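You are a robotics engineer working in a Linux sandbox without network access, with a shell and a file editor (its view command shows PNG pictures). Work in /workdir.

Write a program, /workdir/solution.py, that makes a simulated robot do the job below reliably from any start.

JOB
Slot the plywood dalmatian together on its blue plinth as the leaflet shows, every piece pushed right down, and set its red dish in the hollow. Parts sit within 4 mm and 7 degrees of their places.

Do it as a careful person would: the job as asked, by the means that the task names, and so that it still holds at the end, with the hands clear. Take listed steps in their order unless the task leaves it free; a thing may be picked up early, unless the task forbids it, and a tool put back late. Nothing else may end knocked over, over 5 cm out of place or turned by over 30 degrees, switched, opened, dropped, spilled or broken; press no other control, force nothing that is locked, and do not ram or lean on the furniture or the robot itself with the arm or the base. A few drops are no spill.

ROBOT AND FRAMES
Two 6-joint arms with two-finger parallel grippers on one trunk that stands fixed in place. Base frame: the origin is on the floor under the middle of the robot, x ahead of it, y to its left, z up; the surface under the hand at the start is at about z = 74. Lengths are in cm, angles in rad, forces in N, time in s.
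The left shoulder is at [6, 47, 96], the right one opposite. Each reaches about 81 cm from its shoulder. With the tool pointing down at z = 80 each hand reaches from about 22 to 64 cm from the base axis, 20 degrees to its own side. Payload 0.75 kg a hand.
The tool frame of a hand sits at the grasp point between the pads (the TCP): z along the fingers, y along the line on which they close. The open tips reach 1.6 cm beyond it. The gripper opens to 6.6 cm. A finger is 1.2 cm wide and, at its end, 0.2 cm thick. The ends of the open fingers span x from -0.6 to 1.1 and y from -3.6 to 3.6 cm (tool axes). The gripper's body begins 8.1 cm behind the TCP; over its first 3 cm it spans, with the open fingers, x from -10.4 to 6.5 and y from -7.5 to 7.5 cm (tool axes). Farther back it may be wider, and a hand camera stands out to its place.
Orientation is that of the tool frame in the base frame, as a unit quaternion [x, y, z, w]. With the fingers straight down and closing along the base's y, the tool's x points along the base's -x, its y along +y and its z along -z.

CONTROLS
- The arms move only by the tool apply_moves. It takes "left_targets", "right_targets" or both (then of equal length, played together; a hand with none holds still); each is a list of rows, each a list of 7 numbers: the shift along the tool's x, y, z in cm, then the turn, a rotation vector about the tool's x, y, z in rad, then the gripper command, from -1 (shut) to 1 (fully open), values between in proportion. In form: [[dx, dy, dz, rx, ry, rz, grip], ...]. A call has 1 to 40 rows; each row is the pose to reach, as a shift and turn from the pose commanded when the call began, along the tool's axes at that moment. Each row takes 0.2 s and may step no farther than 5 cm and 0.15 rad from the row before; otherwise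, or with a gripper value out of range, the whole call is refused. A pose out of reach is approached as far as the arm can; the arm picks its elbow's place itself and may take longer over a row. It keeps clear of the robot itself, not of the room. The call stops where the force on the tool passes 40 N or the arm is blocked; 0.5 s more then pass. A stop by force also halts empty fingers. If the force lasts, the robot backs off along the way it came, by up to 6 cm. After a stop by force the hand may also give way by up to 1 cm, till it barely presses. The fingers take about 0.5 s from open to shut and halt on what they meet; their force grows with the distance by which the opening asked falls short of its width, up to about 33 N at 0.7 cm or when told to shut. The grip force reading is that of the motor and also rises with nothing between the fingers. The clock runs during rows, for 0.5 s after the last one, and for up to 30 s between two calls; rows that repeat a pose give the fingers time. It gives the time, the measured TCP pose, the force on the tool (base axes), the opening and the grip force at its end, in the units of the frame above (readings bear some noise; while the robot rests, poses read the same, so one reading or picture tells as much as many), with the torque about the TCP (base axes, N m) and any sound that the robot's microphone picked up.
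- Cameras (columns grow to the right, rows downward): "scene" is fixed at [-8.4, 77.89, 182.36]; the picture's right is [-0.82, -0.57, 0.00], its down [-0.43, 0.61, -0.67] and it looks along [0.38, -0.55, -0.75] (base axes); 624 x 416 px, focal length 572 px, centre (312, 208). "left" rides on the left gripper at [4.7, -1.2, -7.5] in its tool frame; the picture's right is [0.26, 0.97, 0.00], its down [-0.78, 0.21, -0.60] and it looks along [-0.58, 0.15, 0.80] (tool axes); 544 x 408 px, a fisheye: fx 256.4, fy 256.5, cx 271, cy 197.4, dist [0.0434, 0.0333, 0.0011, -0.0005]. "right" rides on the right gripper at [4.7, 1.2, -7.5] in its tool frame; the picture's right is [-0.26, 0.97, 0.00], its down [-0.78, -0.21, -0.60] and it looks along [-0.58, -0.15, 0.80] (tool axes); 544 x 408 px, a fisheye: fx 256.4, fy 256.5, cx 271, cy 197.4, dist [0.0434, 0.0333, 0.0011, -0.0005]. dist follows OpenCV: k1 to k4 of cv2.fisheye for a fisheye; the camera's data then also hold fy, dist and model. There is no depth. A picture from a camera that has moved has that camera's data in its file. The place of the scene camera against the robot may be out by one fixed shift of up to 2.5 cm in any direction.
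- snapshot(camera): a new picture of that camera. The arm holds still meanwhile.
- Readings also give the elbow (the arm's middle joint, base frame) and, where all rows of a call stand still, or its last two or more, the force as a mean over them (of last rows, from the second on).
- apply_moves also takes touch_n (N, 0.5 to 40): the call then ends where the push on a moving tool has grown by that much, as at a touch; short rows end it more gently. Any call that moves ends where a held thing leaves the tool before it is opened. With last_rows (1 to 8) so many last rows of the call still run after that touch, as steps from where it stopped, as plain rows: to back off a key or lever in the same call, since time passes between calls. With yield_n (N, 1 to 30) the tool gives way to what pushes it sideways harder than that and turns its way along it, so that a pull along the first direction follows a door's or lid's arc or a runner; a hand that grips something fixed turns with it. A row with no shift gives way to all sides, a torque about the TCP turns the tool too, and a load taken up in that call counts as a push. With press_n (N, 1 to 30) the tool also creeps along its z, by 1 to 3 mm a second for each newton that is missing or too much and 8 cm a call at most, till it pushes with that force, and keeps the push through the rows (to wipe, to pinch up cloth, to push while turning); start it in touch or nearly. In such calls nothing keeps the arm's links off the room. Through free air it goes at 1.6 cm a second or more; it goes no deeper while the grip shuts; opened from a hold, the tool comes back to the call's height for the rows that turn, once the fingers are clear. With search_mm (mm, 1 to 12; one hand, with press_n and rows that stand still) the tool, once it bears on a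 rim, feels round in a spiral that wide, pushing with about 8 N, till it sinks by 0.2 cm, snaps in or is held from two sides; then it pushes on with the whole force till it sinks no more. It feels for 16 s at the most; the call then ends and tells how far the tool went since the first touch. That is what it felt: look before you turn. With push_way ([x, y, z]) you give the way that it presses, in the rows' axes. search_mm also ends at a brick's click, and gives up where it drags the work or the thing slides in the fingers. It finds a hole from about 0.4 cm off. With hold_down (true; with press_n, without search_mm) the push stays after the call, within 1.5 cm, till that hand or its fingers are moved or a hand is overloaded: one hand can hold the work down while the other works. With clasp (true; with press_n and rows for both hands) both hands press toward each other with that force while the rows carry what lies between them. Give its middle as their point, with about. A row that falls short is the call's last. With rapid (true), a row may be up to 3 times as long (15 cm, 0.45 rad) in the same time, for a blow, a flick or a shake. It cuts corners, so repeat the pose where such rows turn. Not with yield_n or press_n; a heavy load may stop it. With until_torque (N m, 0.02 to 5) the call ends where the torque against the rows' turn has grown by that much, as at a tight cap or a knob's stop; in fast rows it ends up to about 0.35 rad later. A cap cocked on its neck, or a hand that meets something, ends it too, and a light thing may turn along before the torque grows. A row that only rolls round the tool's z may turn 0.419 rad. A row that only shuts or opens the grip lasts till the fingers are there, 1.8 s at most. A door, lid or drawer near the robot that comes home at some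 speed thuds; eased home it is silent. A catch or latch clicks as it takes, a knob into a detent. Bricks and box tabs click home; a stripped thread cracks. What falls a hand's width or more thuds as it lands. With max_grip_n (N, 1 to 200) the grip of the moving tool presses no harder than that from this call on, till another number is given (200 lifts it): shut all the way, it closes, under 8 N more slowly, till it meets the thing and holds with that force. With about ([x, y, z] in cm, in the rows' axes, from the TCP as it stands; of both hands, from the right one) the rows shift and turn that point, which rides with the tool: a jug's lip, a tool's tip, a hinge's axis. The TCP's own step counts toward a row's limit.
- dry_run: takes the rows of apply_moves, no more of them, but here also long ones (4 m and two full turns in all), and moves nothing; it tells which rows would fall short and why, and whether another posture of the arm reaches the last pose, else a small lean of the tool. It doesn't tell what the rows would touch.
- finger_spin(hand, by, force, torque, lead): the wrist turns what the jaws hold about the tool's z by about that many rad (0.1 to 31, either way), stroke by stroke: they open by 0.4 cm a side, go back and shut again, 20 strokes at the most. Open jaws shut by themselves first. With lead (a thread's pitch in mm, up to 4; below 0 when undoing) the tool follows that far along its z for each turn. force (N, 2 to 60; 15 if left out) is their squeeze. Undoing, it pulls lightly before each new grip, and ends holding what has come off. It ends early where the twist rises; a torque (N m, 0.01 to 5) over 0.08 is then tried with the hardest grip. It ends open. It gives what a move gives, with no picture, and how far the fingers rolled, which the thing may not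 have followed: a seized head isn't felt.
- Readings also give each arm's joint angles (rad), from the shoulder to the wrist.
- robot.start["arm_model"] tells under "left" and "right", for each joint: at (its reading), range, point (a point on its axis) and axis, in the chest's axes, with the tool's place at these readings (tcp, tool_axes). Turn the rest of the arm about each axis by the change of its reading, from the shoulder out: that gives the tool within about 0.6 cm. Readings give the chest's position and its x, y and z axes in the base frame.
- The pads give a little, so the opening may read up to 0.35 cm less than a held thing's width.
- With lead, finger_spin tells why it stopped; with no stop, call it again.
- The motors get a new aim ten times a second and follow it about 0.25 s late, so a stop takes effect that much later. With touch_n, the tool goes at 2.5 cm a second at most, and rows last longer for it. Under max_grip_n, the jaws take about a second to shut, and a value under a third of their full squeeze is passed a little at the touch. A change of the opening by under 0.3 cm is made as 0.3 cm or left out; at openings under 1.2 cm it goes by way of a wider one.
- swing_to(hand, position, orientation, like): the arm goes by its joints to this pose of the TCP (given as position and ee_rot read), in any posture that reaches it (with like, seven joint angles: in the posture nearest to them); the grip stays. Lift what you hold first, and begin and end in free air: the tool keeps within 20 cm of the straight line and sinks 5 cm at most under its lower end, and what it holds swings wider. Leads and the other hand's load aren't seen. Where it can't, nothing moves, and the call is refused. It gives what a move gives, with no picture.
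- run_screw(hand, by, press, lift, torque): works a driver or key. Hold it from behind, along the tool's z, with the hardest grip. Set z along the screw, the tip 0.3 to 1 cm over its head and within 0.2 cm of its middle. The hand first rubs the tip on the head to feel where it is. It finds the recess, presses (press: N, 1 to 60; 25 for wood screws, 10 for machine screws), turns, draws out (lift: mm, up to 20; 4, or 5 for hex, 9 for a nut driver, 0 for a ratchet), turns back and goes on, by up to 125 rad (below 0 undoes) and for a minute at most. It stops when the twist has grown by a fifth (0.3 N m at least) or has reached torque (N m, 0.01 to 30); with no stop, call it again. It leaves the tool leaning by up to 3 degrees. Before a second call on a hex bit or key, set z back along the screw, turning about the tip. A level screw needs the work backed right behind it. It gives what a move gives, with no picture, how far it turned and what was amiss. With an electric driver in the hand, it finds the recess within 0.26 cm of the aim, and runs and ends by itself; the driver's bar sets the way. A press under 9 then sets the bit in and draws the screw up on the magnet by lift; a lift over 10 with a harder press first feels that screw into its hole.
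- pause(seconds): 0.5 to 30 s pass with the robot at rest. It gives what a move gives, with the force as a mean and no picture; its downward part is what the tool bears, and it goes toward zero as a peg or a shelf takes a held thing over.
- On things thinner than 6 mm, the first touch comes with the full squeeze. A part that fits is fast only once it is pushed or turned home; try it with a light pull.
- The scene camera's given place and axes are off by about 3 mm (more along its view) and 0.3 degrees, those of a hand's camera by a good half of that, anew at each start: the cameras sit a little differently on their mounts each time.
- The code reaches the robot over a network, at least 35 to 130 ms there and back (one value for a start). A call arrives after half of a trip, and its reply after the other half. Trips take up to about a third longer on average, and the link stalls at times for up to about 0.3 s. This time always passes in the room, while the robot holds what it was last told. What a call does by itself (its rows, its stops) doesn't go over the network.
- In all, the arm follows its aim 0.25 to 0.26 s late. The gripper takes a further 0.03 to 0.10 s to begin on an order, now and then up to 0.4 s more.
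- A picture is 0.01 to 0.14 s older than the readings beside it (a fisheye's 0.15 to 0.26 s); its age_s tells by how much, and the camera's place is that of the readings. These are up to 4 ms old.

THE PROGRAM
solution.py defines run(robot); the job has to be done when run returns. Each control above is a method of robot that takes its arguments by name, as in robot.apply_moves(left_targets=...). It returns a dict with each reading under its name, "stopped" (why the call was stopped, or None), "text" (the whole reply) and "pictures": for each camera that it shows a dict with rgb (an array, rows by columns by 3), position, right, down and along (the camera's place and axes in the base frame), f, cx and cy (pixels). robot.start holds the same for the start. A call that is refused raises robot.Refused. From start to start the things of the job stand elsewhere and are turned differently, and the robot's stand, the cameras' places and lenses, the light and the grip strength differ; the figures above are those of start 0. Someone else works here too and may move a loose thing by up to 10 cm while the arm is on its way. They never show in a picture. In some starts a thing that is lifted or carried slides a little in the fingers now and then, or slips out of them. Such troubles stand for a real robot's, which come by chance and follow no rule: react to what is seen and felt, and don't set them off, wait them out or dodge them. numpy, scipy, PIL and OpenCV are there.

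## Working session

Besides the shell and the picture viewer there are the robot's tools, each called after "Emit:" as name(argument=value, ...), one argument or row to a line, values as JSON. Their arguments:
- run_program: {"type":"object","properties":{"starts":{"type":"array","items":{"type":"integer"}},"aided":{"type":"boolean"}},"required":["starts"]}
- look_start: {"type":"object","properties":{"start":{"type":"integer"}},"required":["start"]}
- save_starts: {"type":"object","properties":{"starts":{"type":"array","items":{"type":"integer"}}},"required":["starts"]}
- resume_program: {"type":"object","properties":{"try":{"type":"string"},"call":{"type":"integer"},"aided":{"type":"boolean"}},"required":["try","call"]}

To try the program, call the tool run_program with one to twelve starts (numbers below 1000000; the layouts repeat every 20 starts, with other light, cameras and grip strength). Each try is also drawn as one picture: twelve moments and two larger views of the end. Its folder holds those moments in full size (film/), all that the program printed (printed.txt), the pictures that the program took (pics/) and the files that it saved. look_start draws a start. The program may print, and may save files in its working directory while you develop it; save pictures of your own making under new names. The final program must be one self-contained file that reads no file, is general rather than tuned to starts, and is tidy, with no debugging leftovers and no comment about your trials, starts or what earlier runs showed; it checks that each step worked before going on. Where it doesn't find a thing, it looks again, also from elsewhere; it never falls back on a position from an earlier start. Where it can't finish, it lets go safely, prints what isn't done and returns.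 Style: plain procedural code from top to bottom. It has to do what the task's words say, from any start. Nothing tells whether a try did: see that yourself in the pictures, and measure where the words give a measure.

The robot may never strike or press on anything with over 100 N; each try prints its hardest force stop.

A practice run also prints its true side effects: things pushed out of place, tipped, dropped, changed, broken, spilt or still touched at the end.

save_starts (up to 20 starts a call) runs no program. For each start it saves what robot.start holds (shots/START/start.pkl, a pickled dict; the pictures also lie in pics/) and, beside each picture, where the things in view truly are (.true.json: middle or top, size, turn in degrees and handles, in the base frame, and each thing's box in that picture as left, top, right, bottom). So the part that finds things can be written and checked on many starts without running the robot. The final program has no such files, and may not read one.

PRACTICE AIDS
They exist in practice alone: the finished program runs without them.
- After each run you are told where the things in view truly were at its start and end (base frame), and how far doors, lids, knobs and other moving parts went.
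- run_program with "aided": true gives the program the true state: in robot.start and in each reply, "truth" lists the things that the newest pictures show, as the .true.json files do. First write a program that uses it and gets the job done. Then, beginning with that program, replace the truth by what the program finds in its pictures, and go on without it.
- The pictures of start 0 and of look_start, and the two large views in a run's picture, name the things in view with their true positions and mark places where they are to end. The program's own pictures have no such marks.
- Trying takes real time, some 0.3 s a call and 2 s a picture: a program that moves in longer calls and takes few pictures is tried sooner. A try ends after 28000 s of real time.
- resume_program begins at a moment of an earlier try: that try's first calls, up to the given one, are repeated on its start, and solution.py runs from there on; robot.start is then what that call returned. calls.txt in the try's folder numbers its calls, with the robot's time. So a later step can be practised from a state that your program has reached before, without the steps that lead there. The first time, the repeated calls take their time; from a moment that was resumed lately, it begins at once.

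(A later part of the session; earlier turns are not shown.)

```bash
cd /workdir/dev; sed -n 296,320p p8_build.py; cat p1_vision.py
```

```text
            held = inv(grip @ tip @ nudge(off) @ inv(tip))
            piece.update(on=hand, pose=held, grasped=held, done=False)
            return True
    DEBUG('NO GRASP', ARMS[hand]['opening'])
    set_grip(robot, hand, clearing(name))
    go(robot, hand, above, 1.0, free=False)
    return False


def pick(robot, name):
    """Lifts the piece out of its slot and sees how it sits in the fingers. Tells whether it has slid far in them."""
    hand, piece = hand_for(name), PIECES[name]
    if not grasp(robot, name):
        return False
    for _ in range(2):
        go(robot, hand, raised(tool_now(hand), 2.5), 0.6, free=False)
        DEBUG('opening', ARMS[hand]['opening'])
        if not (holding(name) and see_held(take_view(robot, hand), name)):
            return False
        if np.linalg.norm(apply(piece['grasped'] @ inv(piece['pose']), FINGERTIP) - FINGERTIP) < 0.85:
            if name != 'dish':
                ARMS[hand]['midplane'] = apply(piece['pose'] @ piece['grip'], FINGERTIP)[1]
            return False
    return True

# ---------------------------------------------------------------- geometry

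def turn(axis, degrees):
    return Rot.from_euler(axis, degrees, degrees=True).as_matrix()


def pose(position=(0, 0, 0), rotation=np.eye(3)):
    T = np.eye(4)
    T[:3, :3], T[:3, 3] = rotation, position
    return T


def inv(T):
    return pose(-T[:3, :3].T @ T[:3, 3], T[:3, :3].T)


def apply(T, points):
    return np.asarray(points, float) @ T[:3, :3].T + T[:3, 3]


def nudge(d):
    """The pose of a shift d[:3] and a rotation vector d[3:]."""
    return pose(d[:3], Rot.from_rotvec(d[3:]).as_matrix())


def gap(A, B):
    """Shift and rotation vector from pose A to pose B, in A's axes."""
    D = inv(A) @ B
    return np.r_[D[:3, 3], Rot.from_matrix(D[:3, :3]).as_rotvec()]


def unit(v):
    return v / np.maximum(np.linalg.norm(v, axis=-1, keepdims=True), 1e-9)


def spread(cm, degrees):
    return np.r_[np.ones(3) * cm, np.radians(np.ones(3) * degrees)]


# ---------------------------------------------------------------- shapes

COLOURS = {
    'unknown': (90, 90, 90), 'mat': (66, 107, 93), 'blue': (100, 158, 225), 'blue side': (42, 82, 122),
    'blue slot': (42, 72, 110), 'hollow': (78, 125, 185), 'wood': (208, 165, 117), 'wood side': (112, 80, 45),
    'white': (128, 124, 120), 'cut': (95, 64, 46), 'spot': (31, 29, 28), 'red': (148, 34, 28), 'stud': (130, 104, 42),
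    'black': (35, 29, 25), 'tan': (114, 88, 53), 'dish rim': (235, 70, 63), 'dish': (135, 25, 24)}
LABEL = {name: k for k, name in enumerate(COLOURS)}
TONE_AXES = np.array([(1, 1, 1), (1, 0, -1), (1, -2, 1)]).T / np.sqrt([3, 2, 6]) * (0.75, 1.5, 1.5)
SHARPNESS = (0.68, 0.35, 0.39)


def tone(rgb):
    """Brightness and two hues on a log scale. Brightness, which shadows change, counts less."""
    return (np.log(rgb + 25.0) @ TONE_AXES).astype(np.float32)


LOG_COLOURS = tone(np.array(list(COLOURS.values())))


def circle(u, v, radius, n=20):
    a = np.arange(n) * 2 * np.pi / n
    return np.c_[u + radius * np.cos(a), v + radius * np.sin(a)]


def rectangle(u, v, width, height):
    return np.array([(-1, -1), (1, -1), (1, 1), (-1, 1)]) * (width / 2, height / 2) + (u, v)


def along_outline(outline, step):
    """Points spaced along a closed outline, with its direction at each."""
    points, ways = [], []
    for a, b in zip(outline, np.roll(outline, -1, 0)):
        n = max(1, round(np.linalg.norm(b - a) / step))
        points += [a + (b - a) * (k + 0.5) / n for k in range(n)]
        ways += [unit(b - a)] * n
    return np.array(points), np.array(ways)


def make_shape(outline, thick, face, side, marks=(), step=0.15, faces=2):
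    """A slab: an outline in (u, v), thick along w, with coloured marks. A symmetric one looks alike from behind."""
    outline = np.array(outline, float)
    low, high = outline.min(0), outline.max(0)
    flip = -1 if np.allclose(np.sort(outline[:, 0]), np.sort(-outline[:, 0])) else 1
    cell = 0.02
    chart = np.zeros(np.ceil((high - low)[::-1] / cell).astype(int) + 2, np.uint8)
    points, ways = [], []
    for line, label, pitch in [(outline, face, step)] + [(m, name, min(step, 0.2)) for m, name in marks]:
        inside = chart > 0
        cv2.fillPoly(chart, [np.round((line - low) / cell * 8).astype(np.int32)], LABEL[label], shift=3)
        if line is not outline:
            chart[~inside] = 0
        p, t = along_outline(line, pitch)
        for w, sense in [(thick / 2, 1), (-thick / 2, flip)][:faces]:
            points.append(np.c_[p * (sense, 1), np.full(len(p), w)])
            ways.append(np.c_[t * (sense, 1), np.zeros(len(p))])
    return {'outline': outline, 'low': np.r_[low, -thick / 2], 'high': np.r_[high, thick / 2], 'cell': cell,
            'chart': chart, 'flip': flip, 'side': LABEL[side], 'points': np.concatenate(points),
            'ways': np.concatenate(ways)}


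def cast(origin, rays, bodies):
    """Distance, colour label and body number of what each ray meets first."""
    far = np.minimum((TABLE_Z - origin[2]) / np.minimum(rays[:, 2], -1e-6), 500)
    x = origin[0] + far * rays[:, 0]
    label = LABEL['mat'] * ((far < 500) & (x > WORLD['front'] + 0.7) & (x < WORLD['back']))
    owner = np.full(len(rays), -1)
    slabs = [(number, slab, T @ pose((0, 0, w))) for number, (shape, T) in enumerate(bodies)
             for slab, w in [(shape, 0)] + shape.get('feet', [])]
    for number, shape, T in slabs:
        o, d = apply(inv(T), origin), rays @ T[:3, :3]
        d = np.where(np.abs(d) < 1e-9, 1e-9, d)
        a, b = (shape['low'] - o) / d, (shape['high'] - o) / d
        first, last = np.minimum(a, b), np.maximum(a, b)
        k = np.nonzero((first.max(1) < last.min(1)) & (last.min(1) > 0) & (first.max(1) < far))[0]
        if not len(k):
            continue
        d, t0, t1 = d[k], first[k, 2], last[k, 2]
        on_face = (o[:2] + t0[:, None] * d[:, :2]) * (shape['flip'] if o[2] < 0 else 1, 1)
        cell = np.round((on_face - shape['low'][:2]) / shape['cell'])
        within = (cell >= 0).all(1) & (cell < shape['chart'].shape[::-1]).all(1) & (t0 > 0)
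        cell = np.where(within[:, None], cell, 0).astype(int)
        met = np.where(within, shape['chart'][cell[:, 1], cell[:, 0]], 0)
        t = np.where(met > 0, t0, np.inf)
        m = np.nonzero(met == 0)[0]
        if len(m):
            start = shape['outline'] - o[:2]
            edge = np.roll(start, -1, 0) - start
            cross = d[m, :1] * edge[:, 1] - d[m, 1:2] * edge[:, 0] + 1e-12
            s = (start[:, 0] * edge[:, 1] - start[:, 1] * edge[:, 0]) / cross
            f = (start[:, 0] * d[m, 1:2] - start[:, 1] * d[m, :1]) / cross
            good = (f >= 0) & (f <= 1) & (s > np.maximum(t0[m, None], 0)) & (s < t1[m, None])
            t[m], met[m] = np.where(good, s, np.inf).min(1), shape['side']
        nearer = t < far[k]
        k = k[nearer]
        far[k], label[k], owner[k] = t[nearer], met[nearer], number
    return far, label, owner


# ---------------------------------------------------------------- cameras

def fisheye(lens, angle):
    """How far from the picture's centre, in focal lengths, a ray at this angle lands."""
    return angle * np.polyval(np.r_[lens['dist'][::-1], 1], np.minimum(angle * angle, 2.5))


def to_pixels(lens, X):
    """Pixels of points given in the camera's axes."""
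    r = np.maximum(np.hypot(X[..., 0], X[..., 1]), 1e-9)
    t = np.arctan2(r, X[..., 2])
    scale = fisheye(lens, t) / r
    return np.stack([lens['cx'] + lens['f'] * scale * X[..., 0], lens['cy'] + lens['fy'] * scale * X[..., 1]], -1)


def to_rays(lens, pixels):
    """Unit rays in the camera's axes through these pixels."""
    q = (pixels - (lens['cx'], lens['cy'])) / (lens['f'], lens['fy'])
    r = np.maximum(np.linalg.norm(q, axis=-1), 1e-9)
    angles = np.linspace(0, 1.5, 600)
    t = np.interp(r, fisheye(lens, angles), angles)
    return np.concatenate([q * (np.sin(t) / r)[..., None], np.cos(t)[..., None]], -1)


def camera_pose(picture):
    axes = np.array([picture['right'], picture['down'], picture['along']], float).T
    return pose(picture['position'], Rot.from_matrix(axes).as_matrix())


FINGER_HULLS = [
    np.array([(0.85, 0, 1.7), (0.85, 0.2, 1.7), (0.05, 0, 1.7), (0.05, 0.2, 1.7), (2.1, 0.2, -3.5), (2.1, 2.0, -3.5),
              (-2.7, 0.4, -5.5), (-2.7, 2.5, -5.5)]),
    np.array([(x, y, z) for x, z in [(2.6, -5.7), (2.75, -4.7), (2.2, -3.75), (1.2, -3.4), (-2.7, -5.5), (-2.7, -8)]
              for y in (0.2, 2.7)] + [(1.6, 0.2, -8), (1.6, 3.6, -8)])]


def free_pixels(picture, mount, opening):
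    """Where the picture shows the room: not its rim, nor the hand's own fingers."""
    v, u = np.indices(picture['rgb'].shape[:2])
    free = (np.hypot(u - picture['cx'], v - picture['cy']) < 288) & (v > 3) & (v < 376) & (u > 3) & (u < u.max() - 3)
    fingers = np.zeros(free.shape, np.uint8)
    for side in (-1, 1):
        for hull in FINGER_HULLS:
            P = apply(inv(mount), hull * (1, side, 1) + (0, side * opening / 2, 0))
            P = ((P[:, None] + P[None]) / 2).reshape(-1, 3)
            cv2.fillConvexPoly(fingers, cv2.convexHull(to_pixels(picture, P).astype(np.int32)), 1)
    return free & (cv2.dilate(fingers, np.ones((11, 11), np.uint8)) == 0)


# ---------------------------------------------------------------- fitting shapes to a picture

def read_at(image, pixels):
    p = pixels.astype(np.float32)
    return cv2.remap(image, p[..., 0], p[..., 1], cv2.INTER_LINEAR, borderMode=cv2.BORDER_REPLICATE)


def edge_points(shape, T, eye):
    """A body's edge points, in its own axes and in the room, and their directions. Some depend on the eye's place."""
    u, v = (shape['outline'] - apply(inv(T), eye)[:2]).T
    facing = u * np.roll(v, -1) > v * np.roll(u, -1)
    across = [(*corner, w * shape['high'][2]) for corner in shape['outline'][facing != np.roll(facing, 1)]
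              for w in (-0.6, -0.2, 0.2, 0.6)]
    points = np.r_[shape['points'], np.reshape(across, (-1, 3))]
    return points, apply(T, points), np.r_[shape['ways'], np.tile((0, 0, 1), (len(across), 1))] @ T[:3, :3].T


def seen_edges(view, camera, bodies, wanted):
    """The edge points of the wanted bodies that the camera should see, with the step in colour across each."""
    lens, back = view['picture'], inv(camera)
    parts = [edge_points(*bodies[k], camera[:3, 3]) for k in wanted]
    local, world, way = (np.concatenate(column) for column in zip(*parts))
    owner = np.repeat(wanted, [len(part[0]) for part in parts])
    pixel = to_pixels(lens, apply(back, world))
    tangent = (to_pixels(lens, apply(back, world + 0.01 * way)) - pixel) * 100
    at = np.clip(np.round(pixel).astype(int), 0, np.array(view['free'].shape[::-1]) - 1)
    k = np.nonzero(view['free'][at[:, 1], at[:, 0]])[0]
    sight = world[k] - camera[:3, 3]
    k = k[cast(camera[:3, 3], unit(sight), bodies)[0] > np.linalg.norm(sight, axis=1) - 0.06]
    heading = (np.arctan2(tangent[k, 1], tangent[k, 0]) // 0.8).astype(int) + 4
    k = k[np.unique(((at[k, 0] // 2) * 1000 + at[k, 1] // 2) * 10 + heading, return_index=True)[1]]
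    normal = unit(tangent[k])[:, ::-1] * (1, -1)
    across = pixel[k, None] + normal[:, None] * np.array([-1.3, 1.3, -2.8, 2.8])[:, None]
    rays = to_rays(lens, across.reshape(-1, 2)) @ camera[:3, :3].T
    label = cast(camera[:3, 3], rays, bodies)[1].reshape(-1, 4)
    sides = LOG_COLOURS[label[:, :2]]
    step = (sides[:, 1] - sides[:, 0]) * SHARPNESS
    size = np.linalg.norm(step, axis=1)
    scatter = np.square([0.33, 0.085, 0.05]) + (step * (0.25, 0.45, 0.45)) ** 2
    scatter += (np.abs(sides).max(1) * (0, 0.13, 0.13)) ** 2
    worth = np.minimum(size / 0.36, 1) ** 2 * 0.4 ** (label[:, :2] != label[:, 2:]).sum(1)
    edges = {'local': local[k], 'owner': owner[k], 'normal': normal, 'step': step, 'scatter': scatter, 'worth': worth}
    return {key: values[(size > 0.14) & (label > 0).all(1)] for key, values in edges.items()}


def edge_motion(view, camera, bodies, edges, loose):
    """Pixels of the edge points, and how they move as the camera and each loose body are nudged."""
    X = np.zeros((len(edges['owner']), 3))
    J = np.zeros((len(X), 3, 6 + 6 * len(loose)))
    for k in np.unique(edges['owner']):
        m = edges['owner'] == k
        X[m] = apply(inv(camera) @ bodies[k][1], edges['local'][m])
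    for column, (frame, members) in enumerate([(view['pivot'], None)] + loose):
        m = np.ones(len(X), bool) if members is None else np.isin(edges['owner'], members)
        F = frame if members is None else inv(camera) @ frame
        block = np.zeros((m.sum(), 3, 6))
        block[:, :, :3] = F[:3, :3]
        block[:, :, 3:] = np.cross(F[:3, :3].T[None], (X[m] - F[:3, 3])[:, None]).transpose(0, 2, 1)
        J[m, :, 6 * column:6 * column + 6] = -block if members is None else block
    pixel = to_pixels(view['picture'], X)
    D = np.stack([(to_pixels(view['picture'], X + 1e-3 * e) - pixel) * 1e3 for e in np.eye(3)], -1)
    return pixel, D @ J


def muted(step):
    """A step in colour with its brightness capped, as a face in the light may be far brighter than usual."""
    return np.concatenate([0.8 * np.tanh(step[..., :1] / 0.8), step[..., 1:]], -1)


def match_edges(view, pixel, edges, reach):
    """How far along its normal each edge point finds its edge in the picture, and how clear that edge is."""
    s = np.arange(-np.ceil(reach) - 2, np.ceil(reach) + 2.1, 0.5)
    normal = edges['normal']
    line = pixel[:, None] + normal[:, None] * s[:, None]
    side = normal[:, None, ::-1] * (0.8, -0.8)
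    profile = (read_at(view['log'], line + side) + read_at(view['log'], line - side)) / 2
    change = profile[:, 4:] - profile[:, :-4]
    s = s[2:-2]
    glare = (change - edges['step'][:, None])[..., :1] * (0, 0.2, 0.07)
    unlike = ((muted(change) - muted(edges['step'][:, None])) ** 2 / (edges['scatter'][:, None] + glare ** 2)).sum(2)
    size = np.linalg.norm(change, axis=2)
    clear = np.clip(size / 0.12 - 0.4, 0, 1) * np.minimum(3 * np.exp(-unlike / 2), 1)
    clear *= read_at(view['free'].astype(np.float32), line[:, 2:-2]) > 0.5
    peak = (size[:, 1:-1] >= size[:, :-2]) & (size[:, 1:-1] > size[:, 2:])
    score = peak * (clear * np.tanh(size / 0.3) * np.exp(-0.5 * (s / (0.8 * reach)) ** 2))[:, 1:-1]
    k, n = score.argmax(1) + 1, np.arange(len(pixel))
    a, b, c = size[n, k - 1], size[n, k], size[n, k + 1]
    shift = s[k] + 0.25 * np.clip((a - c) / np.minimum(a - 2 * b + c, -1e-6), -1, 1)
    shift += BLOOM * change[n, k, 0] * np.abs(change[n, k, 0])
    return shift, clear[n, k] * (score.max(1) > 0)


def coarse_search(view, pixel, motion, edges, sigma):
    """The nudge within about sigma that lays the edge points best on edges of the picture."""
    rng = np.random.default_rng(0)
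    k = rng.permutation(len(pixel))[:350]
    pixel, motion = pixel[k], motion[k]
    template = (edges['normal'][k, :, None] * unit(edges['step'][k])[:, None]).reshape(-1, 6).astype(np.float32)
    size = np.linalg.norm(edges['step'][k], axis=1)
    mean, root = np.zeros(len(sigma)), np.diag(sigma)
    rows, columns = view['free'].shape
    for _ in range(9):
        wobble = np.sqrt(np.mean(np.sum((motion @ root) ** 2, axis=(1, 2))))
        if wobble < 1.2:
            break
        blur = float(np.clip(wobble / 5, 1.0, 5.0))
        soft = cv2.GaussianBlur(view['log'], (0, 0), blur)
        slope = np.concatenate([np.gradient(soft, axis=1), np.gradient(soft, axis=0)], 2) * (2.5 * blur + 1)
        slope *= view['free'][..., None]
        tries = mean + rng.standard_normal((1200, len(sigma))) @ root.T
        at = np.round(pixel + np.einsum('nij,kj->kni', motion, tries)).astype(int)
        found = slope[np.clip(at[..., 1], 0, rows - 1), np.clip(at[..., 0], 0, columns - 1)]
        score = np.tanh(np.einsum('knc,nc->kn', found, template) / (1.1 * size)).mean(1)
        score -= 0.002 * ((tries / sigma) ** 2).sum(1)
        best = tries[np.argsort(-score)[:30]]
        mean = best[:10].mean(0)
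        root = np.linalg.cholesky(0.8 * np.cov(best.T) + 0.15 * root @ root.T)
    return mean


def fit(view, camera, camera_sigma, bodies, wanted, loose=(), search=True):
    """Moves the camera and the loose groups of bodies until the wanted bodies' edges lie on the picture's.

    bodies: (shape, pose) pairs. loose: (frame, body numbers, sigma) for each group that may be off as one.
    Gives the camera, the bodies, each body's count of edge points and of those found, and the remaining doubt.
    """
    sigma = np.concatenate([camera_sigma] + [group[2] for group in loose]) + 1e-6
    x = np.zeros(len(sigma))

    def placed():
        moved, frames = list(bodies), []
        for n, (frame, members, _) in reversed(list(enumerate(loose))):
            shift = frame @ nudge(x[6 * n + 6:6 * n + 12]) @ inv(frame)
            frames = [(shift @ f if set(m) <= set(members) else f, m) for f, m in frames]
            frames.insert(0, (shift @ frame, members))
            for k in members:
                moved[k] = (moved[k][0], shift @ moved[k][1])
        return camera @ view['pivot'] @ nudge(x[:6]) @ inv(view['pivot']), moved, frames

    result = {'camera': camera, 'bodies': list(bodies), 'doubt': np.diag(sigma ** 2), 'hits': np.zeros(len(bodies)),
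              'count': np.zeros(len(bodies))}
    for stage, reach in enumerate([0] * search + [6, 4, 3, 2.5, 2, 2, 1.5, 1.5]):
        now, moved, frames = placed()
        if stage in (0, 1, 3, 6):
            edges = seen_edges(view, now, moved, wanted)
        if len(edges['owner']) < 12:
            return result
        pixel, motion = edge_motion(view, now, moved, edges, frames)
        if reach == 0:
            x += coarse_search(view, pixel, motion, edges, sigma)
            continue
        shift, clear = match_edges(view, pixel, edges, reach)
        A = np.einsum('ni,nij->nj', edges['normal'], motion)
        step = np.zeros(len(x))
        for _ in range(4):
            weight = clear / (1 + ((shift - A @ step) / (0.25 * reach)) ** 2) ** 2 / EDGE_NOISE ** 2
            H = A.T @ (A * weight[:, None]) + np.diag(sigma ** -2)
            step = np.linalg.solve(H, A.T @ (weight * shift) - x / sigma ** 2)
        x += step
    now, moved, _ = placed()
    hit = (clear > 0.3) & (np.abs(shift - A @ step) < 1.1)
    count = np.bincount(edges['owner'], edges['worth'], len(bodies))
    result.update(pixel=pixel, hit=hit)  # DEBUG
    return dict(result, camera=now, bodies=moved, count=count, doubt=np.linalg.inv(H),
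                hits=np.bincount(edges['owner'], hit * edges['worth'], len(bodies)))


def make_view(picture, mount, opening):
    smooth = cv2.GaussianBlur(picture['rgb'].astype(np.float32), (0, 0), 0.5)
    return {'picture': picture, 'log': tone(smooth), 'free': free_pixels(picture, mount, opening), 'pivot': inv(mount)}
```

```bash
cd /workdir; cat /tmp/hb.py; cat /tmp/fin.py; cat /tmp/tr.py; cat dev/sum.sh; for r in 037 038; do echo $r; cat runs/${r}_*/debug.txt | grep -E "^(MISS|NOT HOME|BESIDE|PUT BACK|LOST|STRAIGHTEN)" | awk '{print $1, ($1=="STRAIGHTEN"||$1=="LOST")?$2:($1=="PUT"?$3:"")}' | sort | uniq -c; done
```

```text
# benchmark of see_held: hb.py variant.py out.pkl [all]
import os; os.environ['OMP_NUM_THREADS']='1'; os.environ['OPENBLAS_NUM_THREADS']='1'
exec(open('/workdir/dev/off.py').read())
from multiprocessing import Pool
cv2.setNumThreads(1)
def DEBUG(*a): pass
PINCH=pose((0.4,0,0.8))
exec(open(sys.argv[1]).read())
H=pickle.load(open('/tmp/held2.pkl','rb'))
E={}
for it in H: E.setdefault((it['run'],it['episode']),[]).append(it)
def truth_off(it,P):
    sh=SHAPES[it['kind']]; mid=(sh['low']+sh['high'])/2; T=it['tool']@P
    ty=it['tool'][:3,1]; up=np.array([0,0,1.]); h=np.cross(ty,up); d=it['centre']-apply(T,mid)
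    p=np.degrees(np.arcsin(np.cross(up,T[:3,1])@ty))
    return d@h,d[2],it['tilt']-abs(p)
def slid(its):
    o=np.array([truth_off(it,it['grasped']) for it in its if 'tool' in it])
    return len(o)>1 and (np.percentile(o[:,1],30)<-0.25 or np.percentile(np.abs(o[:,2]),70)>2.5)
keys=[k for k in E if sum('tool' in it for it in E[k])>1]
S=[k for k in keys if slid(E[k])]; N=[k for k in keys if k not in S][::1 if len(sys.argv)>3 else 4]
WORLD.update(front=0,back=np.inf)
def one(key):
    its=E[key]; piece={'pose':its[0]['grasped'],'grasped':its[0]['grasped']}; rows=[]
    for it in its[:7]:
        f=it['f']; rgb=np.zeros((408,544,3),np.uint8); x0,y0,c=it['crop']; rgb[y0:y0+c.shape[0],x0:x0+c.shape[1]]=c
        view=make_view(dict(it['pic'],rgb=rgb),f['mount'],f['opening']); m=np.zeros((408,544),bool); m[y0:y0+c.shape[0],x0:x0+c.shape[1]]=True; view['free']&=m
        info=held_fit(view,it['kind'],piece,[(SHAPES[n],T) for n,T in f['bodies']],it['k'],f['camera']@inv(f['mount']),f['camera'])
        if 'tool' in it: rows.append((it['i'],*truth_off(it,piece['pose']),*truth_off(it,piece['grasped']),*info))
    return key,its[0]['kind'],np.array(rows)
R=Pool(2).map(one,S+N,1); pickle.dump((R,len(S)),open(sys.argv[2],'wb'))
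for name,part in (('slid',R[:len(S)]),('still',R[len(S):])):
    a=np.abs(np.concatenate([r[2][1:5] for r in part if r[2].ndim==2 and len(r[2])>1]))
    print(name,len(part),len(a),'lateral',np.percentile(a[:,1],[50,80,90,97]),'>0.25:',round((a[:,1]>0.25).mean(),3),'vertical',np.percentile(a[:,2],[50,90,97]),'rot',np.percentile(a[:,3],[50,90,97]),'| grasped lateral',np.percentile(a[:,4],[50,90]))
import glob,pickle,sys,numpy as np
for d in sorted(sum([glob.glob(f'/workdir/runs/{a}_*') for a in sys.argv[1:]],[])):
    try: L=pickle.load(open(d+'/log.pkl','rb'))
    except: continue
    last={}
    for t,r,c in L[-14:]:
        for x in r.get('truth',[]): last[x['name']]=x
    pl=[x for n,x in last.items() if 'plinth' in n]
    if not pl: continue
    p=pl[0]
    pts={n:np.array(x['centre']) for n,x in last.items()}
    # refine the plinth's yaw by its legs
    legs=[pts[n] for n in pts if 'legs' in n]
    a=np.radians(p['yaw'])
    out=[]
    for n,x in last.items():
        if 'plinth' in n or 'rack' in n or 'leaf' in n: continue
        v=np.array(x['centre'])-p['centre']
        u,w=v[0]*np.cos(a)+v[1]*np.sin(a),-v[0]*np.sin(a)+v[1]*np.cos(a)
        if any(k in n for k in ('head','ears','bone','collar','tail','backbone')): out.append(f"{n.split()[-1][:4]} {u:.2f} {w:+.2f} {x['centre'][2]} t{x['tilt']}")
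    print(d[14:].ljust(13),' | '.join(sorted(out)))
# tr.py RUN first last names... : truth in plinth axes
import pickle,numpy as np,sys
run,a,b=sys.argv[1],int(sys.argv[2]),int(sys.argv[3])
L=pickle.load(open(f'/workdir/runs/{run}/log.pkl','rb'))
P=None
for i,(t,r,c) in enumerate(L):
    tr=r.get('truth',[])
    for x in tr:
        if 'plinth' in x['name']: P=x
    if a<=i<=b and t=='apply_moves':
        y=np.radians(P['yaw']); R=np.array([[np.cos(y),np.sin(y)],[-np.sin(y),np.cos(y)]])
        s=f"{i} P{P['centre']} y{P['yaw']:.0f} t{P['tilt']} "
        for n in sys.argv[4:]:
            for x in tr:
                if x['name'].endswith(n):
                    uv=R@(np.array(x['centre'][:2])-P['centre'][:2])
                    if np.abs(uv[1])<7 and np.abs(uv[0])<16: s+=f"| {n[:4]} {uv[0]:.2f} {uv[1]:+.2f} {x['centre'][2]} y{(x['yaw']-P['yaw']+45)%90-45:.0f} t{x['tilt']} "
        print(s, *[r[h+'_force'] for h in ('left','right') if r[h+'_gripper_width']<5])
for d in /workdir/runs/$1_*; do echo "--- $d"; grep -E "${2:-=====|MISS|None|NOTE|Error|PUSH|FIND|FOUND|LOST|PUT|FAILED|STRAI|DONE}" $d/debug.txt | sed 's/np.float64//g' | cut -c1-${W:-190} | head -${N:-70}; done
037
      4 BESIDE 
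     75 MISS 
      3 NOT 
      1 PUT dish
      1 PUT large
      1 PUT small
      1 STRAIGHTEN backbone
      4 STRAIGHTEN bone
      1 STRAIGHTEN dish
      3 STRAIGHTEN ears
      3 STRAIGHTEN head
      2 STRAIGHTEN tail
038
      4 BESIDE 
      1 LOST backbone
      1 LOST head
     69 MISS 
      2 NOT 
      1 PUT backbone
      1 PUT head
      2 PUT tail
      1 STRAIGHTEN backbone
     11 STRAIGHTEN ears
      7 STRAIGHTEN head
      1 STRAIGHTEN hind
```

```bash
cd /workdir; cat > /tmp/ms.py <<'E'
import glob,re,sys,collections,numpy as np
rows=[]
for d in sorted(sum([glob.glob(f'/workdir/runs/{a}_*') for a in sys.argv[1:]],[])):
    cur=None
    for l in open(d+'/debug.txt'):
        if l.startswith('====='):
            name=re.match(r'===== (\D+?) [\(N]',l).group(1); cur=dict(run=d[14:],name=name,miss=[],slide=0,turn=0); rows.append(cur)
        elif cur and l.startswith('MISS'): cur['miss'].append(float(l.split()[1]))
        elif cur and l.startswith('  held'):
            m=re.findall(r'\[([^\]/]+)\]',l)
            if m:
                v=np.array(m[-1].split(),float); cur['slide']=np.linalg.norm(v[:3]); cur['turn']=abs(v[5])
S=collections.defaultdict(lambda:[0,0,0])
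for r in rows:
    k=(r['name'][:9],r['slide']>0.3)
    S[k][0]+=1; S[k][1]+=bool(r['miss']); S[k][2]+=len(r['miss'])
for k in sorted(S): print(k,S[k])
for r in rows:
    if len(r['miss'])>1: print(r['run'],r['name'],round(r['slide'],2),r['turn'],r['miss'])
E
python3 /tmp/ms.py 037 038
```

```text
('backbone', np.False_) [15, 6, 10]
('backbone', np.True_) [9, 4, 9]
('bone', np.False_) [18, 1, 1]
('bone', np.True_) [2, 1, 1]
('collar', np.False_) [22, 0, 0]
('collar', np.True_) [1, 1, 1]
('dish', np.False_) [16, 0, 0]
('dish', np.True_) [8, 5, 6]
('ears', np.False_) [17, 1, 1]
('ears', np.True_) [3, 0, 0]
('front leg', np.False_) [16, 1, 1]
('front leg', np.True_) [7, 0, 0]
('head', np.False_) [21, 1, 12]
('head', np.True_) [1, 1, 2]
('hind legs', np.False_) [18, 3, 3]
('hind legs', np.True_) [5, 2, 7]
('large rib', np.False_) [57, 4, 10]
('large rib', np.True_) [13, 6, 17]
('rump', np.False_) [20, 3, 4]
('rump', np.True_) [3, 2, 8]
('small rib', np.False_) [41, 3, 17]
('small rib', np.True_) [6, 3, 17]
('tail', np.False_) [23, 6, 10]
('tail', np.True_) [2, 2, 7]
037_start118 large rib b 0.77 6.18 [3.56, 3.6, 3.6, 2.62, 2.97, 3.09, 3.06, 2.51, 5.62, 2.59]
037_start118 small rib b 0.38 4.2 [1.84, 2.08, 2.15, 2.05, 2.56]
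037_start125 small rib b 0.04 0.08 [2.21, 2.23, 2.24, 2.18, 2.19, 2.15, 2.09, 2.26, 2.17, 2.22, 2.23, 2.13, 1.46, 1.48, 1.47]
037_start133 hind legs 0.52 1.57 [1.16, 1.44, 1.51, 1.51, 1.33, 1.47]
037_start133 backbone 0.37 9.04 [1.81, 1.86, 1.76]
037_start133 small rib b 0.62 4.14 [1.94, 1.92, 2.27, 2.25, 1.9, 1.83, 2.15, 1.9, 2.18, 1.86]
037_start137 dish 0.89 0.33 [0.93, 0.89]
037_start137 backbone 0.28 3.57 [1.88, 1.75]
037_start139 backbone 0.34 11.49 [2.06, 1.81, 1.95]
037_start139 large rib b 0.06 0.22 [2.88, 2.92]
037_start139 tail 0.09 0.33 [0.83, 0.92]
038_start118 rump 0.57 0.11 [1.49, 1.45]
038_start133 backbone 0.21 3.28 [1.83, 1.76]
038_start133 large rib a 0.14 0.15 [2.69, 2.82, 2.68, 2.7, 2.77, 2.83]
038_start139 large rib a 0.43 0.53 [2.79, 2.82]
038_start139 rump 0.21 1.61 [1.49, 1.48]
038_start139 head 0.79 0.95 [0.74, 1.01]
038_start142 small rib b 0.6 0.74 [3.86, 0.72]
038_start146 backbone 0.27 2.24 [2.02, 2.02, 1.95]
038_start147 backbone 0.78 20.34 [1.92, 1.88]
038_start147 large rib a 0.52 0.44 [2.88, 2.79]
038_start147 rump 0.4 0.72 [2.41, 1.57, 1.52, 1.58, 1.41, 1.47]
038_start147 tail 0.58 0.45 [1.26, 1.16, 1.14, 1.11, 1.13, 0.75]
038_start147 tail 0.17 0.3 [1.3, 1.25, 1.27, 1.2]
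038_start147 head 0.04 0.68 [1.06, 1.18, 1.2, 1.1, 1.19, 1.09, 1.08, 1.07, 1.03, 1.05, 0.98, 1.23]
```

```bash
cd /workdir; cat > /tmp/ms2.py <<'E'
import glob,re,sys,collections,numpy as np
for d in sorted(sum([glob.glob(f'/workdir/runs/{a}_*') for a in sys.argv[1:]],[])):
    rows=[]; cur=None
    for l in open(d+'/debug.txt'):
        if l.startswith('====='):
            name=re.match(r'===== (\D+?) [\(N]',l).group(1); cur=[name[:11].ljust(11)]; rows.append(cur); big=[0]; cur.append(big)
        elif cur and l.startswith('MISS'): cur.append('M')
        elif cur and l.startswith('down') and cur[-1]!='v': cur.append('v')
        elif cur and l.startswith('relaxed'): cur.append('|')
        elif cur and l.startswith('  held'):
            m=re.findall(r'\[([^\]/]+)\]',l)
            if m:
                v=np.array(m[-1].split(),float); s=np.linalg.norm(v[:3]); cur.append(f'{s*10:.0f}'); big[0]=max(big[0],s)
    for r in rows:
        if r[1][0]>0.3: print(d[14:],r[0],' '.join(r[2:])[:110])
E
python3 /tmp/ms2.py 038
```

```text
038_start118 dish        v 4 M 3 v 4 |
038_start118 hind legs   1 0 0 v 6 6 v 7 |
038_start118 small rib b 0 5 6 v 6 v 6 |
038_start118 rump        0 6 6 v 6 v M 6 v M 6 v 6 |
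038_start118 ears        0 0 1 v 1 v 0 | 1 1 0 0 2 2 4 5 0 1
038_start125 backbone    1 5 5 5 v 5 v 5 v 6 6 v 6 v 6 v 6 |
038_start125 large rib c 1 4 5 v 4 v 4 v 4 v 4 v 4 |
038_start125 collar      7 4 v 1 v 2 |
038_start133 dish        1 1 1 v 2 M 4 v 6 |
038_start133 front legs  1 1 1 v 3 |
038_start133 large rib a 1 7 7 v 7 v M 7 v 7 v M 7 v 7 v M 7 v M 6 v M 6 v 6 v M 6 v 6 v 6 | 1 1
038_start133 small rib b 0 4 4 v 4 v 4 v 4 v 4 |
038_start133 collar      7 1 1 v 1 v 1 |
038_start136 dish        1 1 1 v 3 |
038_start136 front legs  3 4 4 v 4 v 4 |
038_start136 hind legs   2 5 5 v 5 |
038_start136 large rib c 0 0 3 v 3 v 3 v 3 v 3 |
038_start136 ears        7 4 4 v 4 v 5 v 5 v 7 v 7 | 1 0 1 2
038_start139 dish        3 3 v 5 |
038_start139 backbone    9 9
038_start139 backbone    2 2 3 3 v 3 v 3 v 3 v 3 4 v 4 v 4 v 4 v 4 |
038_start139 large rib a 0 4 4 v 4 v 4 v M 4 v M 4 v 4 v 4 |
038_start139 large rib b 0 0 0 v 0 v M 0 v 2 v 3 v 3 |
038_start139 collar      7 0 1 v 1 v 1 |
038_start139 tail        0 1 0 v 1 v 1 v M 0 v 0 v 3 |
038_start139 head        8 8 8 v 8 v 8 v M 8 v M 8 v 8 |
038_start139 bone        0 3 3 v 3 v M 3 v 3 |
038_start141 hind legs   0 4 4 v 5 |
038_start141 backbone    1 1 2 2 v 3 v 3 v 3 3 v 3 v 3 v 3 |
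038_start141 large rib a 0 5 5 v 5 v M 5 v 5 5 5 v 5 v 4 v 4 |
038_start141 large rib b 5 5 5 v 5 v 4 v 4 |
038_start141 ears        0 1 1 v 1 v 2 | 1 1 0 0 1 1 4 5
038_start142 backbone    1 1 4 4 v 4 v 5 v 5 v 5 v 5 v 5 5 v 5 v 5 v 5 v 5 v 5 |
038_start142 small rib a 1 0 3 v 3 v 3 |
038_start142 small rib b 4 4 6 v M 6 v 6 v 6 v 6 v 6 v M 6 v 6 |
038_start142 collar      0 0 6 v 4 v 4 v M 4 v 4 v 4 |
038_start142 rump        0 0 0 v 0 v 0 v 5 v 5 |
038_start144 front legs  1 2 2 v 4 v 4 |
038_start144 backbone    1 1 1 1 v 2 v 4 v M 4 4 v 4 v 4 4 v 4 v 4 v 4 v 4 |
038_start144 large rib b 0 4 4 v 4 v 4 v 4 v 4 v 4 v 4 v 4 |
038_start144 collar      4 0 1 v 0 v 1 |
038_start145 bone        0 2 7 v 7 v |
038_start145 ears        0 0 1 v 0 v 0 v 0 | 0 1 0 0 0 2 3 4
038_start146 backbone    1 1 2 2 v 2 v 2 v 2 2 v M 2 2 v 3 v M 3 3 v 2 v M 2 2 v 2 v 2 v 2 v 3 |
038_start146 tail        3 3 0 v 0 v 0 |
038_start147 dish        1 1 1 v 5 |
038_start147 front legs  0 3 3 v 4 |
038_start147 hind legs   1 1 4 v 4 v M 4 v 5 v 6 |
038_start147 backbone    1 1 2 2 v 2 v 2 v 2 2 v 2 v 4 v 6 v M 6 6 v 7 v M 7 8 v 8 v 8 v 8 |
038_start147 large rib a 0 5 5 v 5 v 5 v M 5 v 5 v M 5 v 5 v 5 v 5 v 5 |
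038_start147 large rib b 0 1 1 v 3 v 3 v 3 |
038_start147 large rib c 1 3 3 v 3 v 3 v 4 v M 3 v 3 v 3 v 3 |
038_start147 rump        1 1 1 v 3 v 3 v M 3 v 3 v M 4 v M 4 v M 4 v 4 v M 4 v M 4 v 4 v 4 |
038_start147 tail        1 6 6 4 4 4 v M 4 v M 5 v M 5 v M 5 v M 6 v M 6 v 6 |
038_start147 tail        0 3 3 3 1 1 v M 1 v M 1 v M 2 v M 2 v 2 |
```

```bash
cd /workdir; cat dev/p2_arm.py; awk '/===== small rib b/{f=1} f&&c++<46' runs/037_start125/debug.txt | cut -c1-170
```

```text
# ---------------------------------------------------------------- arm kinematics

SHOULDER = {'left': np.array([6.0, 47.0, 96.0]), 'right': np.array([6.0, -47.0, 96.0])}
SENSE = {'left': -1.0, 'right': 1.0}
UPPER_ARM = np.array([5.95, 0.0, 30.0])
UPPER_LENGTH = np.linalg.norm(UPPER_ARM)
FOREARM = 30.0
HAND = 19.98
GREATEST_LEAN = 1.37
DOWN = np.diag([-1.0, 1.0, -1.0])
HAND_BALLS = np.array([(4.8, 0, -8, 1.2)] + [(x, side * y, z, radius) for side in (1, -1) for x, y, z, radius in [
    (0, 3.9, -1.7, 1.3), (0, 3.4, -4.7, 2.7), (0, 4.2, -8.5, 3.3), (-7.9, 2.6, -10.2, 2.2)]])


def chain(hand, q):
    """The tool's pose at these six joint angles, with each joint's point and axis."""
    R, p = np.eye(3), SHOULDER[hand]
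    points, axes = [], []
    for angle, axis, link in zip(q, 'zyyzyz', [0, UPPER_ARM, (0, 0, FOREARM), 0, 0, (0, 0, HAND)]):
        way = np.array([0.0, 1.0, 0.0]) if axis == 'y' else np.array([0.0, 0.0, SENSE[hand]])
        points.append(p)
        axes.append(R @ way)
        R = R @ Rot.from_rotvec(way * angle).as_matrix()
        p = p + R @ (np.zeros(3) + link)
    return pose(p, R), np.array(points), np.array(axes)


def wrist_of(hand, T):
    """The wrist's place from the shoulder, for one pose of the tool or many."""
    return T[..., :3, 3] - HAND * T[..., :3, 2] - SHOULDER[hand]


def spare_stretch(hand, T):
    """How much farther the wrist could go, with the upper arm leaning no more than it may."""
    x, y, z = np.moveaxis(wrist_of(hand, T), -1, 0)
    out = np.hypot(x, y)
    lean = np.minimum(np.arctan2(out, z), GREATEST_LEAN)
    return FOREARM - np.hypot(out - UPPER_LENGTH * np.sin(lean), z - UPPER_LENGTH * np.cos(lean))


def off_body(T):
    """The hand's distance from the robot's platform and from the feet of its arms."""
    x, y, z = np.moveaxis(T[..., :3, :] @ np.c_[HAND_BALLS[:, :3], np.ones(len(HAND_BALLS))].T, -2, 0)
    platform = np.maximum(x - 17.8, 0) ** 2 + np.maximum(z - 82.6, 0) ** 2
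    feet = np.maximum(np.hypot(x - 6, np.abs(y) - 47) - 9.5, 0) ** 2 + np.maximum(z - 104, 0) ** 2
    return (np.sqrt(np.minimum(platform, feet)) - HAND_BALLS[:, 3]).min(-1)


def spare_room(hand, T):
    return np.minimum(spare_stretch(hand, T), 4 * (off_body(T) - 1.2))


def joints_for(hand, T):
    """Joint angles with the elbow up; a pose too far off gives those of the straight arm."""
    x, y, z = np.moveaxis(wrist_of(hand, T), -1, 0)
    offset = np.arctan2(UPPER_ARM[0], UPPER_ARM[2])
    cosine = (x * x + y * y + z * z - UPPER_LENGTH ** 2 - FOREARM ** 2) / (2 * UPPER_LENGTH * FOREARM)
    bend, swing = np.arccos(np.clip(cosine, -1, 1)), np.arctan2(y, x)
    lift = np.arctan2(np.hypot(x, y), z) - np.arctan2(FOREARM * np.sin(bend), UPPER_LENGTH + FOREARM * np.cos(bend))
    a, b, c = np.moveaxis(T[..., :3, :3], (-2, -1), (0, 1))
    a, b = np.cos(swing) * a + np.sin(swing) * b, np.cos(swing) * b - np.sin(swing) * a
    a, c = np.cos(lift + bend) * a - np.sin(lift + bend) * c, np.cos(lift + bend) * c + np.sin(lift + bend) * a
    s = SENSE[hand]
    return np.stack([s * swing, lift - offset, bend + offset, s * np.arctan2(b[2], a[2]),
                     np.arccos(np.clip(c[2], -1, 1)), s * np.arctan2(c[1], -c[0])], -1)


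def leaning(position, bearing, tilt):
    """A tool pose that points down, with the camera toward the bearing and the wrist tilted that way (degrees)."""
    return pose(position, turn('z', bearing - 180) @ turn('y', -tilt) @ DOWN)


def bearing_of(way):
    return np.degrees(np.arctan2(way[1], way[0]))
===== small rib b (25, 16.7, array([1.64, 4.29, 0.  ])) 553.20 284
rack #285 [365/386] 0.87 False
at grip [-0.   -0.1  -0.08  0.03  0.5   0.03]
opening 0.27
  held #289 [26/32] 0 0.82 [-0.03  0.02  0.02  0.   -0.03 -0.23]
  held #291 [29/34] 0.04 0.82 [ 0.61 -0.28 -0.04  0.11 -0.14  9.37]
  dog #291 [1423/1471] [[ 0.03 -0.01 -0.02]] [[-0.1   0.62  5.33]] [0.96]
  held #293 [28/33] 0 0.87 [ 0.61 -0.29 -0.06  0.2  -0.22  9.42]
  dog #293 [1305/1353] [[0.06 0.   0.  ]] [[ 0.01 -0.01  3.67]] [0.97]
settled 4.15 [[-0.03  0.08  3.98]] 296
down 3.53 [[-0.01 -0.06  3.6 ]] [0.6, -1.4, 2.9]
down 2.92 [[ 0.1  -0.04  3.  ]] [0.3, -0.6, 2.6]
down 2.30 [[0.14 0.01 2.4 ]] [1.0, -2.5, 1.9]
  held #299 [28/38] 0 0.74 [ 0.62 -0.29 -0.05  0.21 -0.24  9.4 ]
  dog #299 [1302/1367] [[0.22 0.03 0.03]] [[0.14 0.   2.4 ]] [0.97]
settled 2.30 [[-0.09 -0.03  2.4 ]] 300
down 1.53 [[-0.01 -0.3   2.21]] [-0.8, -0.7, 6.3]
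MISS 2.21
  held #302 [28/32] 0 0.88 [ 0.61 -0.29 -0.05  0.24 -0.26  9.35]
  dog #302 [1316/1365] [[ 0.23 -0.01  0.02]] [[0.17 0.29 2.3 ]] [0.98]
settled 2.56 [[0.12 0.02 2.62]] 304
down 1.92 [[-0.03 -0.07  2.12]] [0.1, -0.2, 3.9]
down 1.28 [[ 0.08 -0.38  2.23]] [-0.7, -0.1, 9.3]
MISS 2.23
  held #307 [33/35] 0 0.94 [ 0.61 -0.29 -0.06  0.25 -0.27  9.32]
  dog #307 [1305/1363] [[ 0.25 -0.01  0.02]] [[ 0.19 -0.11  2.55]] [0.98]
settled 2.58 [[-0.05  0.01  2.53]] 309
down 1.93 [[-0.06 -0.1   2.14]] [-0.3, -1.1, 4.4]
down 1.29 [[ 0.03 -0.37  2.24]] [-1.5, 1.7, 8.2]
MISS 2.24
  held #312 [30/33] 0 0.90 [ 0.61 -0.29 -0.06  0.31 -0.29  9.31]
  dog #312 [1319/1371] [[ 0.24 -0.02  0.02]] [[0.18 0.02 2.45]] [0.98]
settled 2.59 [[-0.07 -0.05  2.65]] 314
down 1.94 [[-0.05 -0.09  2.08]] [0.2, -2.3, 4.1]
down 1.29 [[ 0.02 -0.34  2.18]] [-2.2, 0.3, 7.6]
MISS 2.18
  held #317 [31/37] 0 0.85 [ 0.61 -0.29 -0.06  0.33 -0.29  9.26]
  dog #317 [1333/1383] [[ 0.29 -0.01  0.01]] [[0.24 0.1  2.48]] [0.98]
settled 2.53 [[ 0.02 -0.05  2.5 ]] 319
down 1.69 [[ 0.03 -0.2   2.19]] [0.0, -0.2, 6.8]
MISS 2.19
  held #321 [31/34] 0 0.92 [ 0.61 -0.29 -0.06  0.35 -0.3   9.23]
  dog #321 [1291/1344] [[ 0.11 -0.04 -0.  ]] [[ 0.06 -0.21  2.52]] [0.97]
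settled 2.54 [[-0.01 -0.01  2.44]] 323
down 1.69 [[ 0.08 -0.14  2.15]] [-2.2, 1.7, 7.9]
MISS 2.15
```

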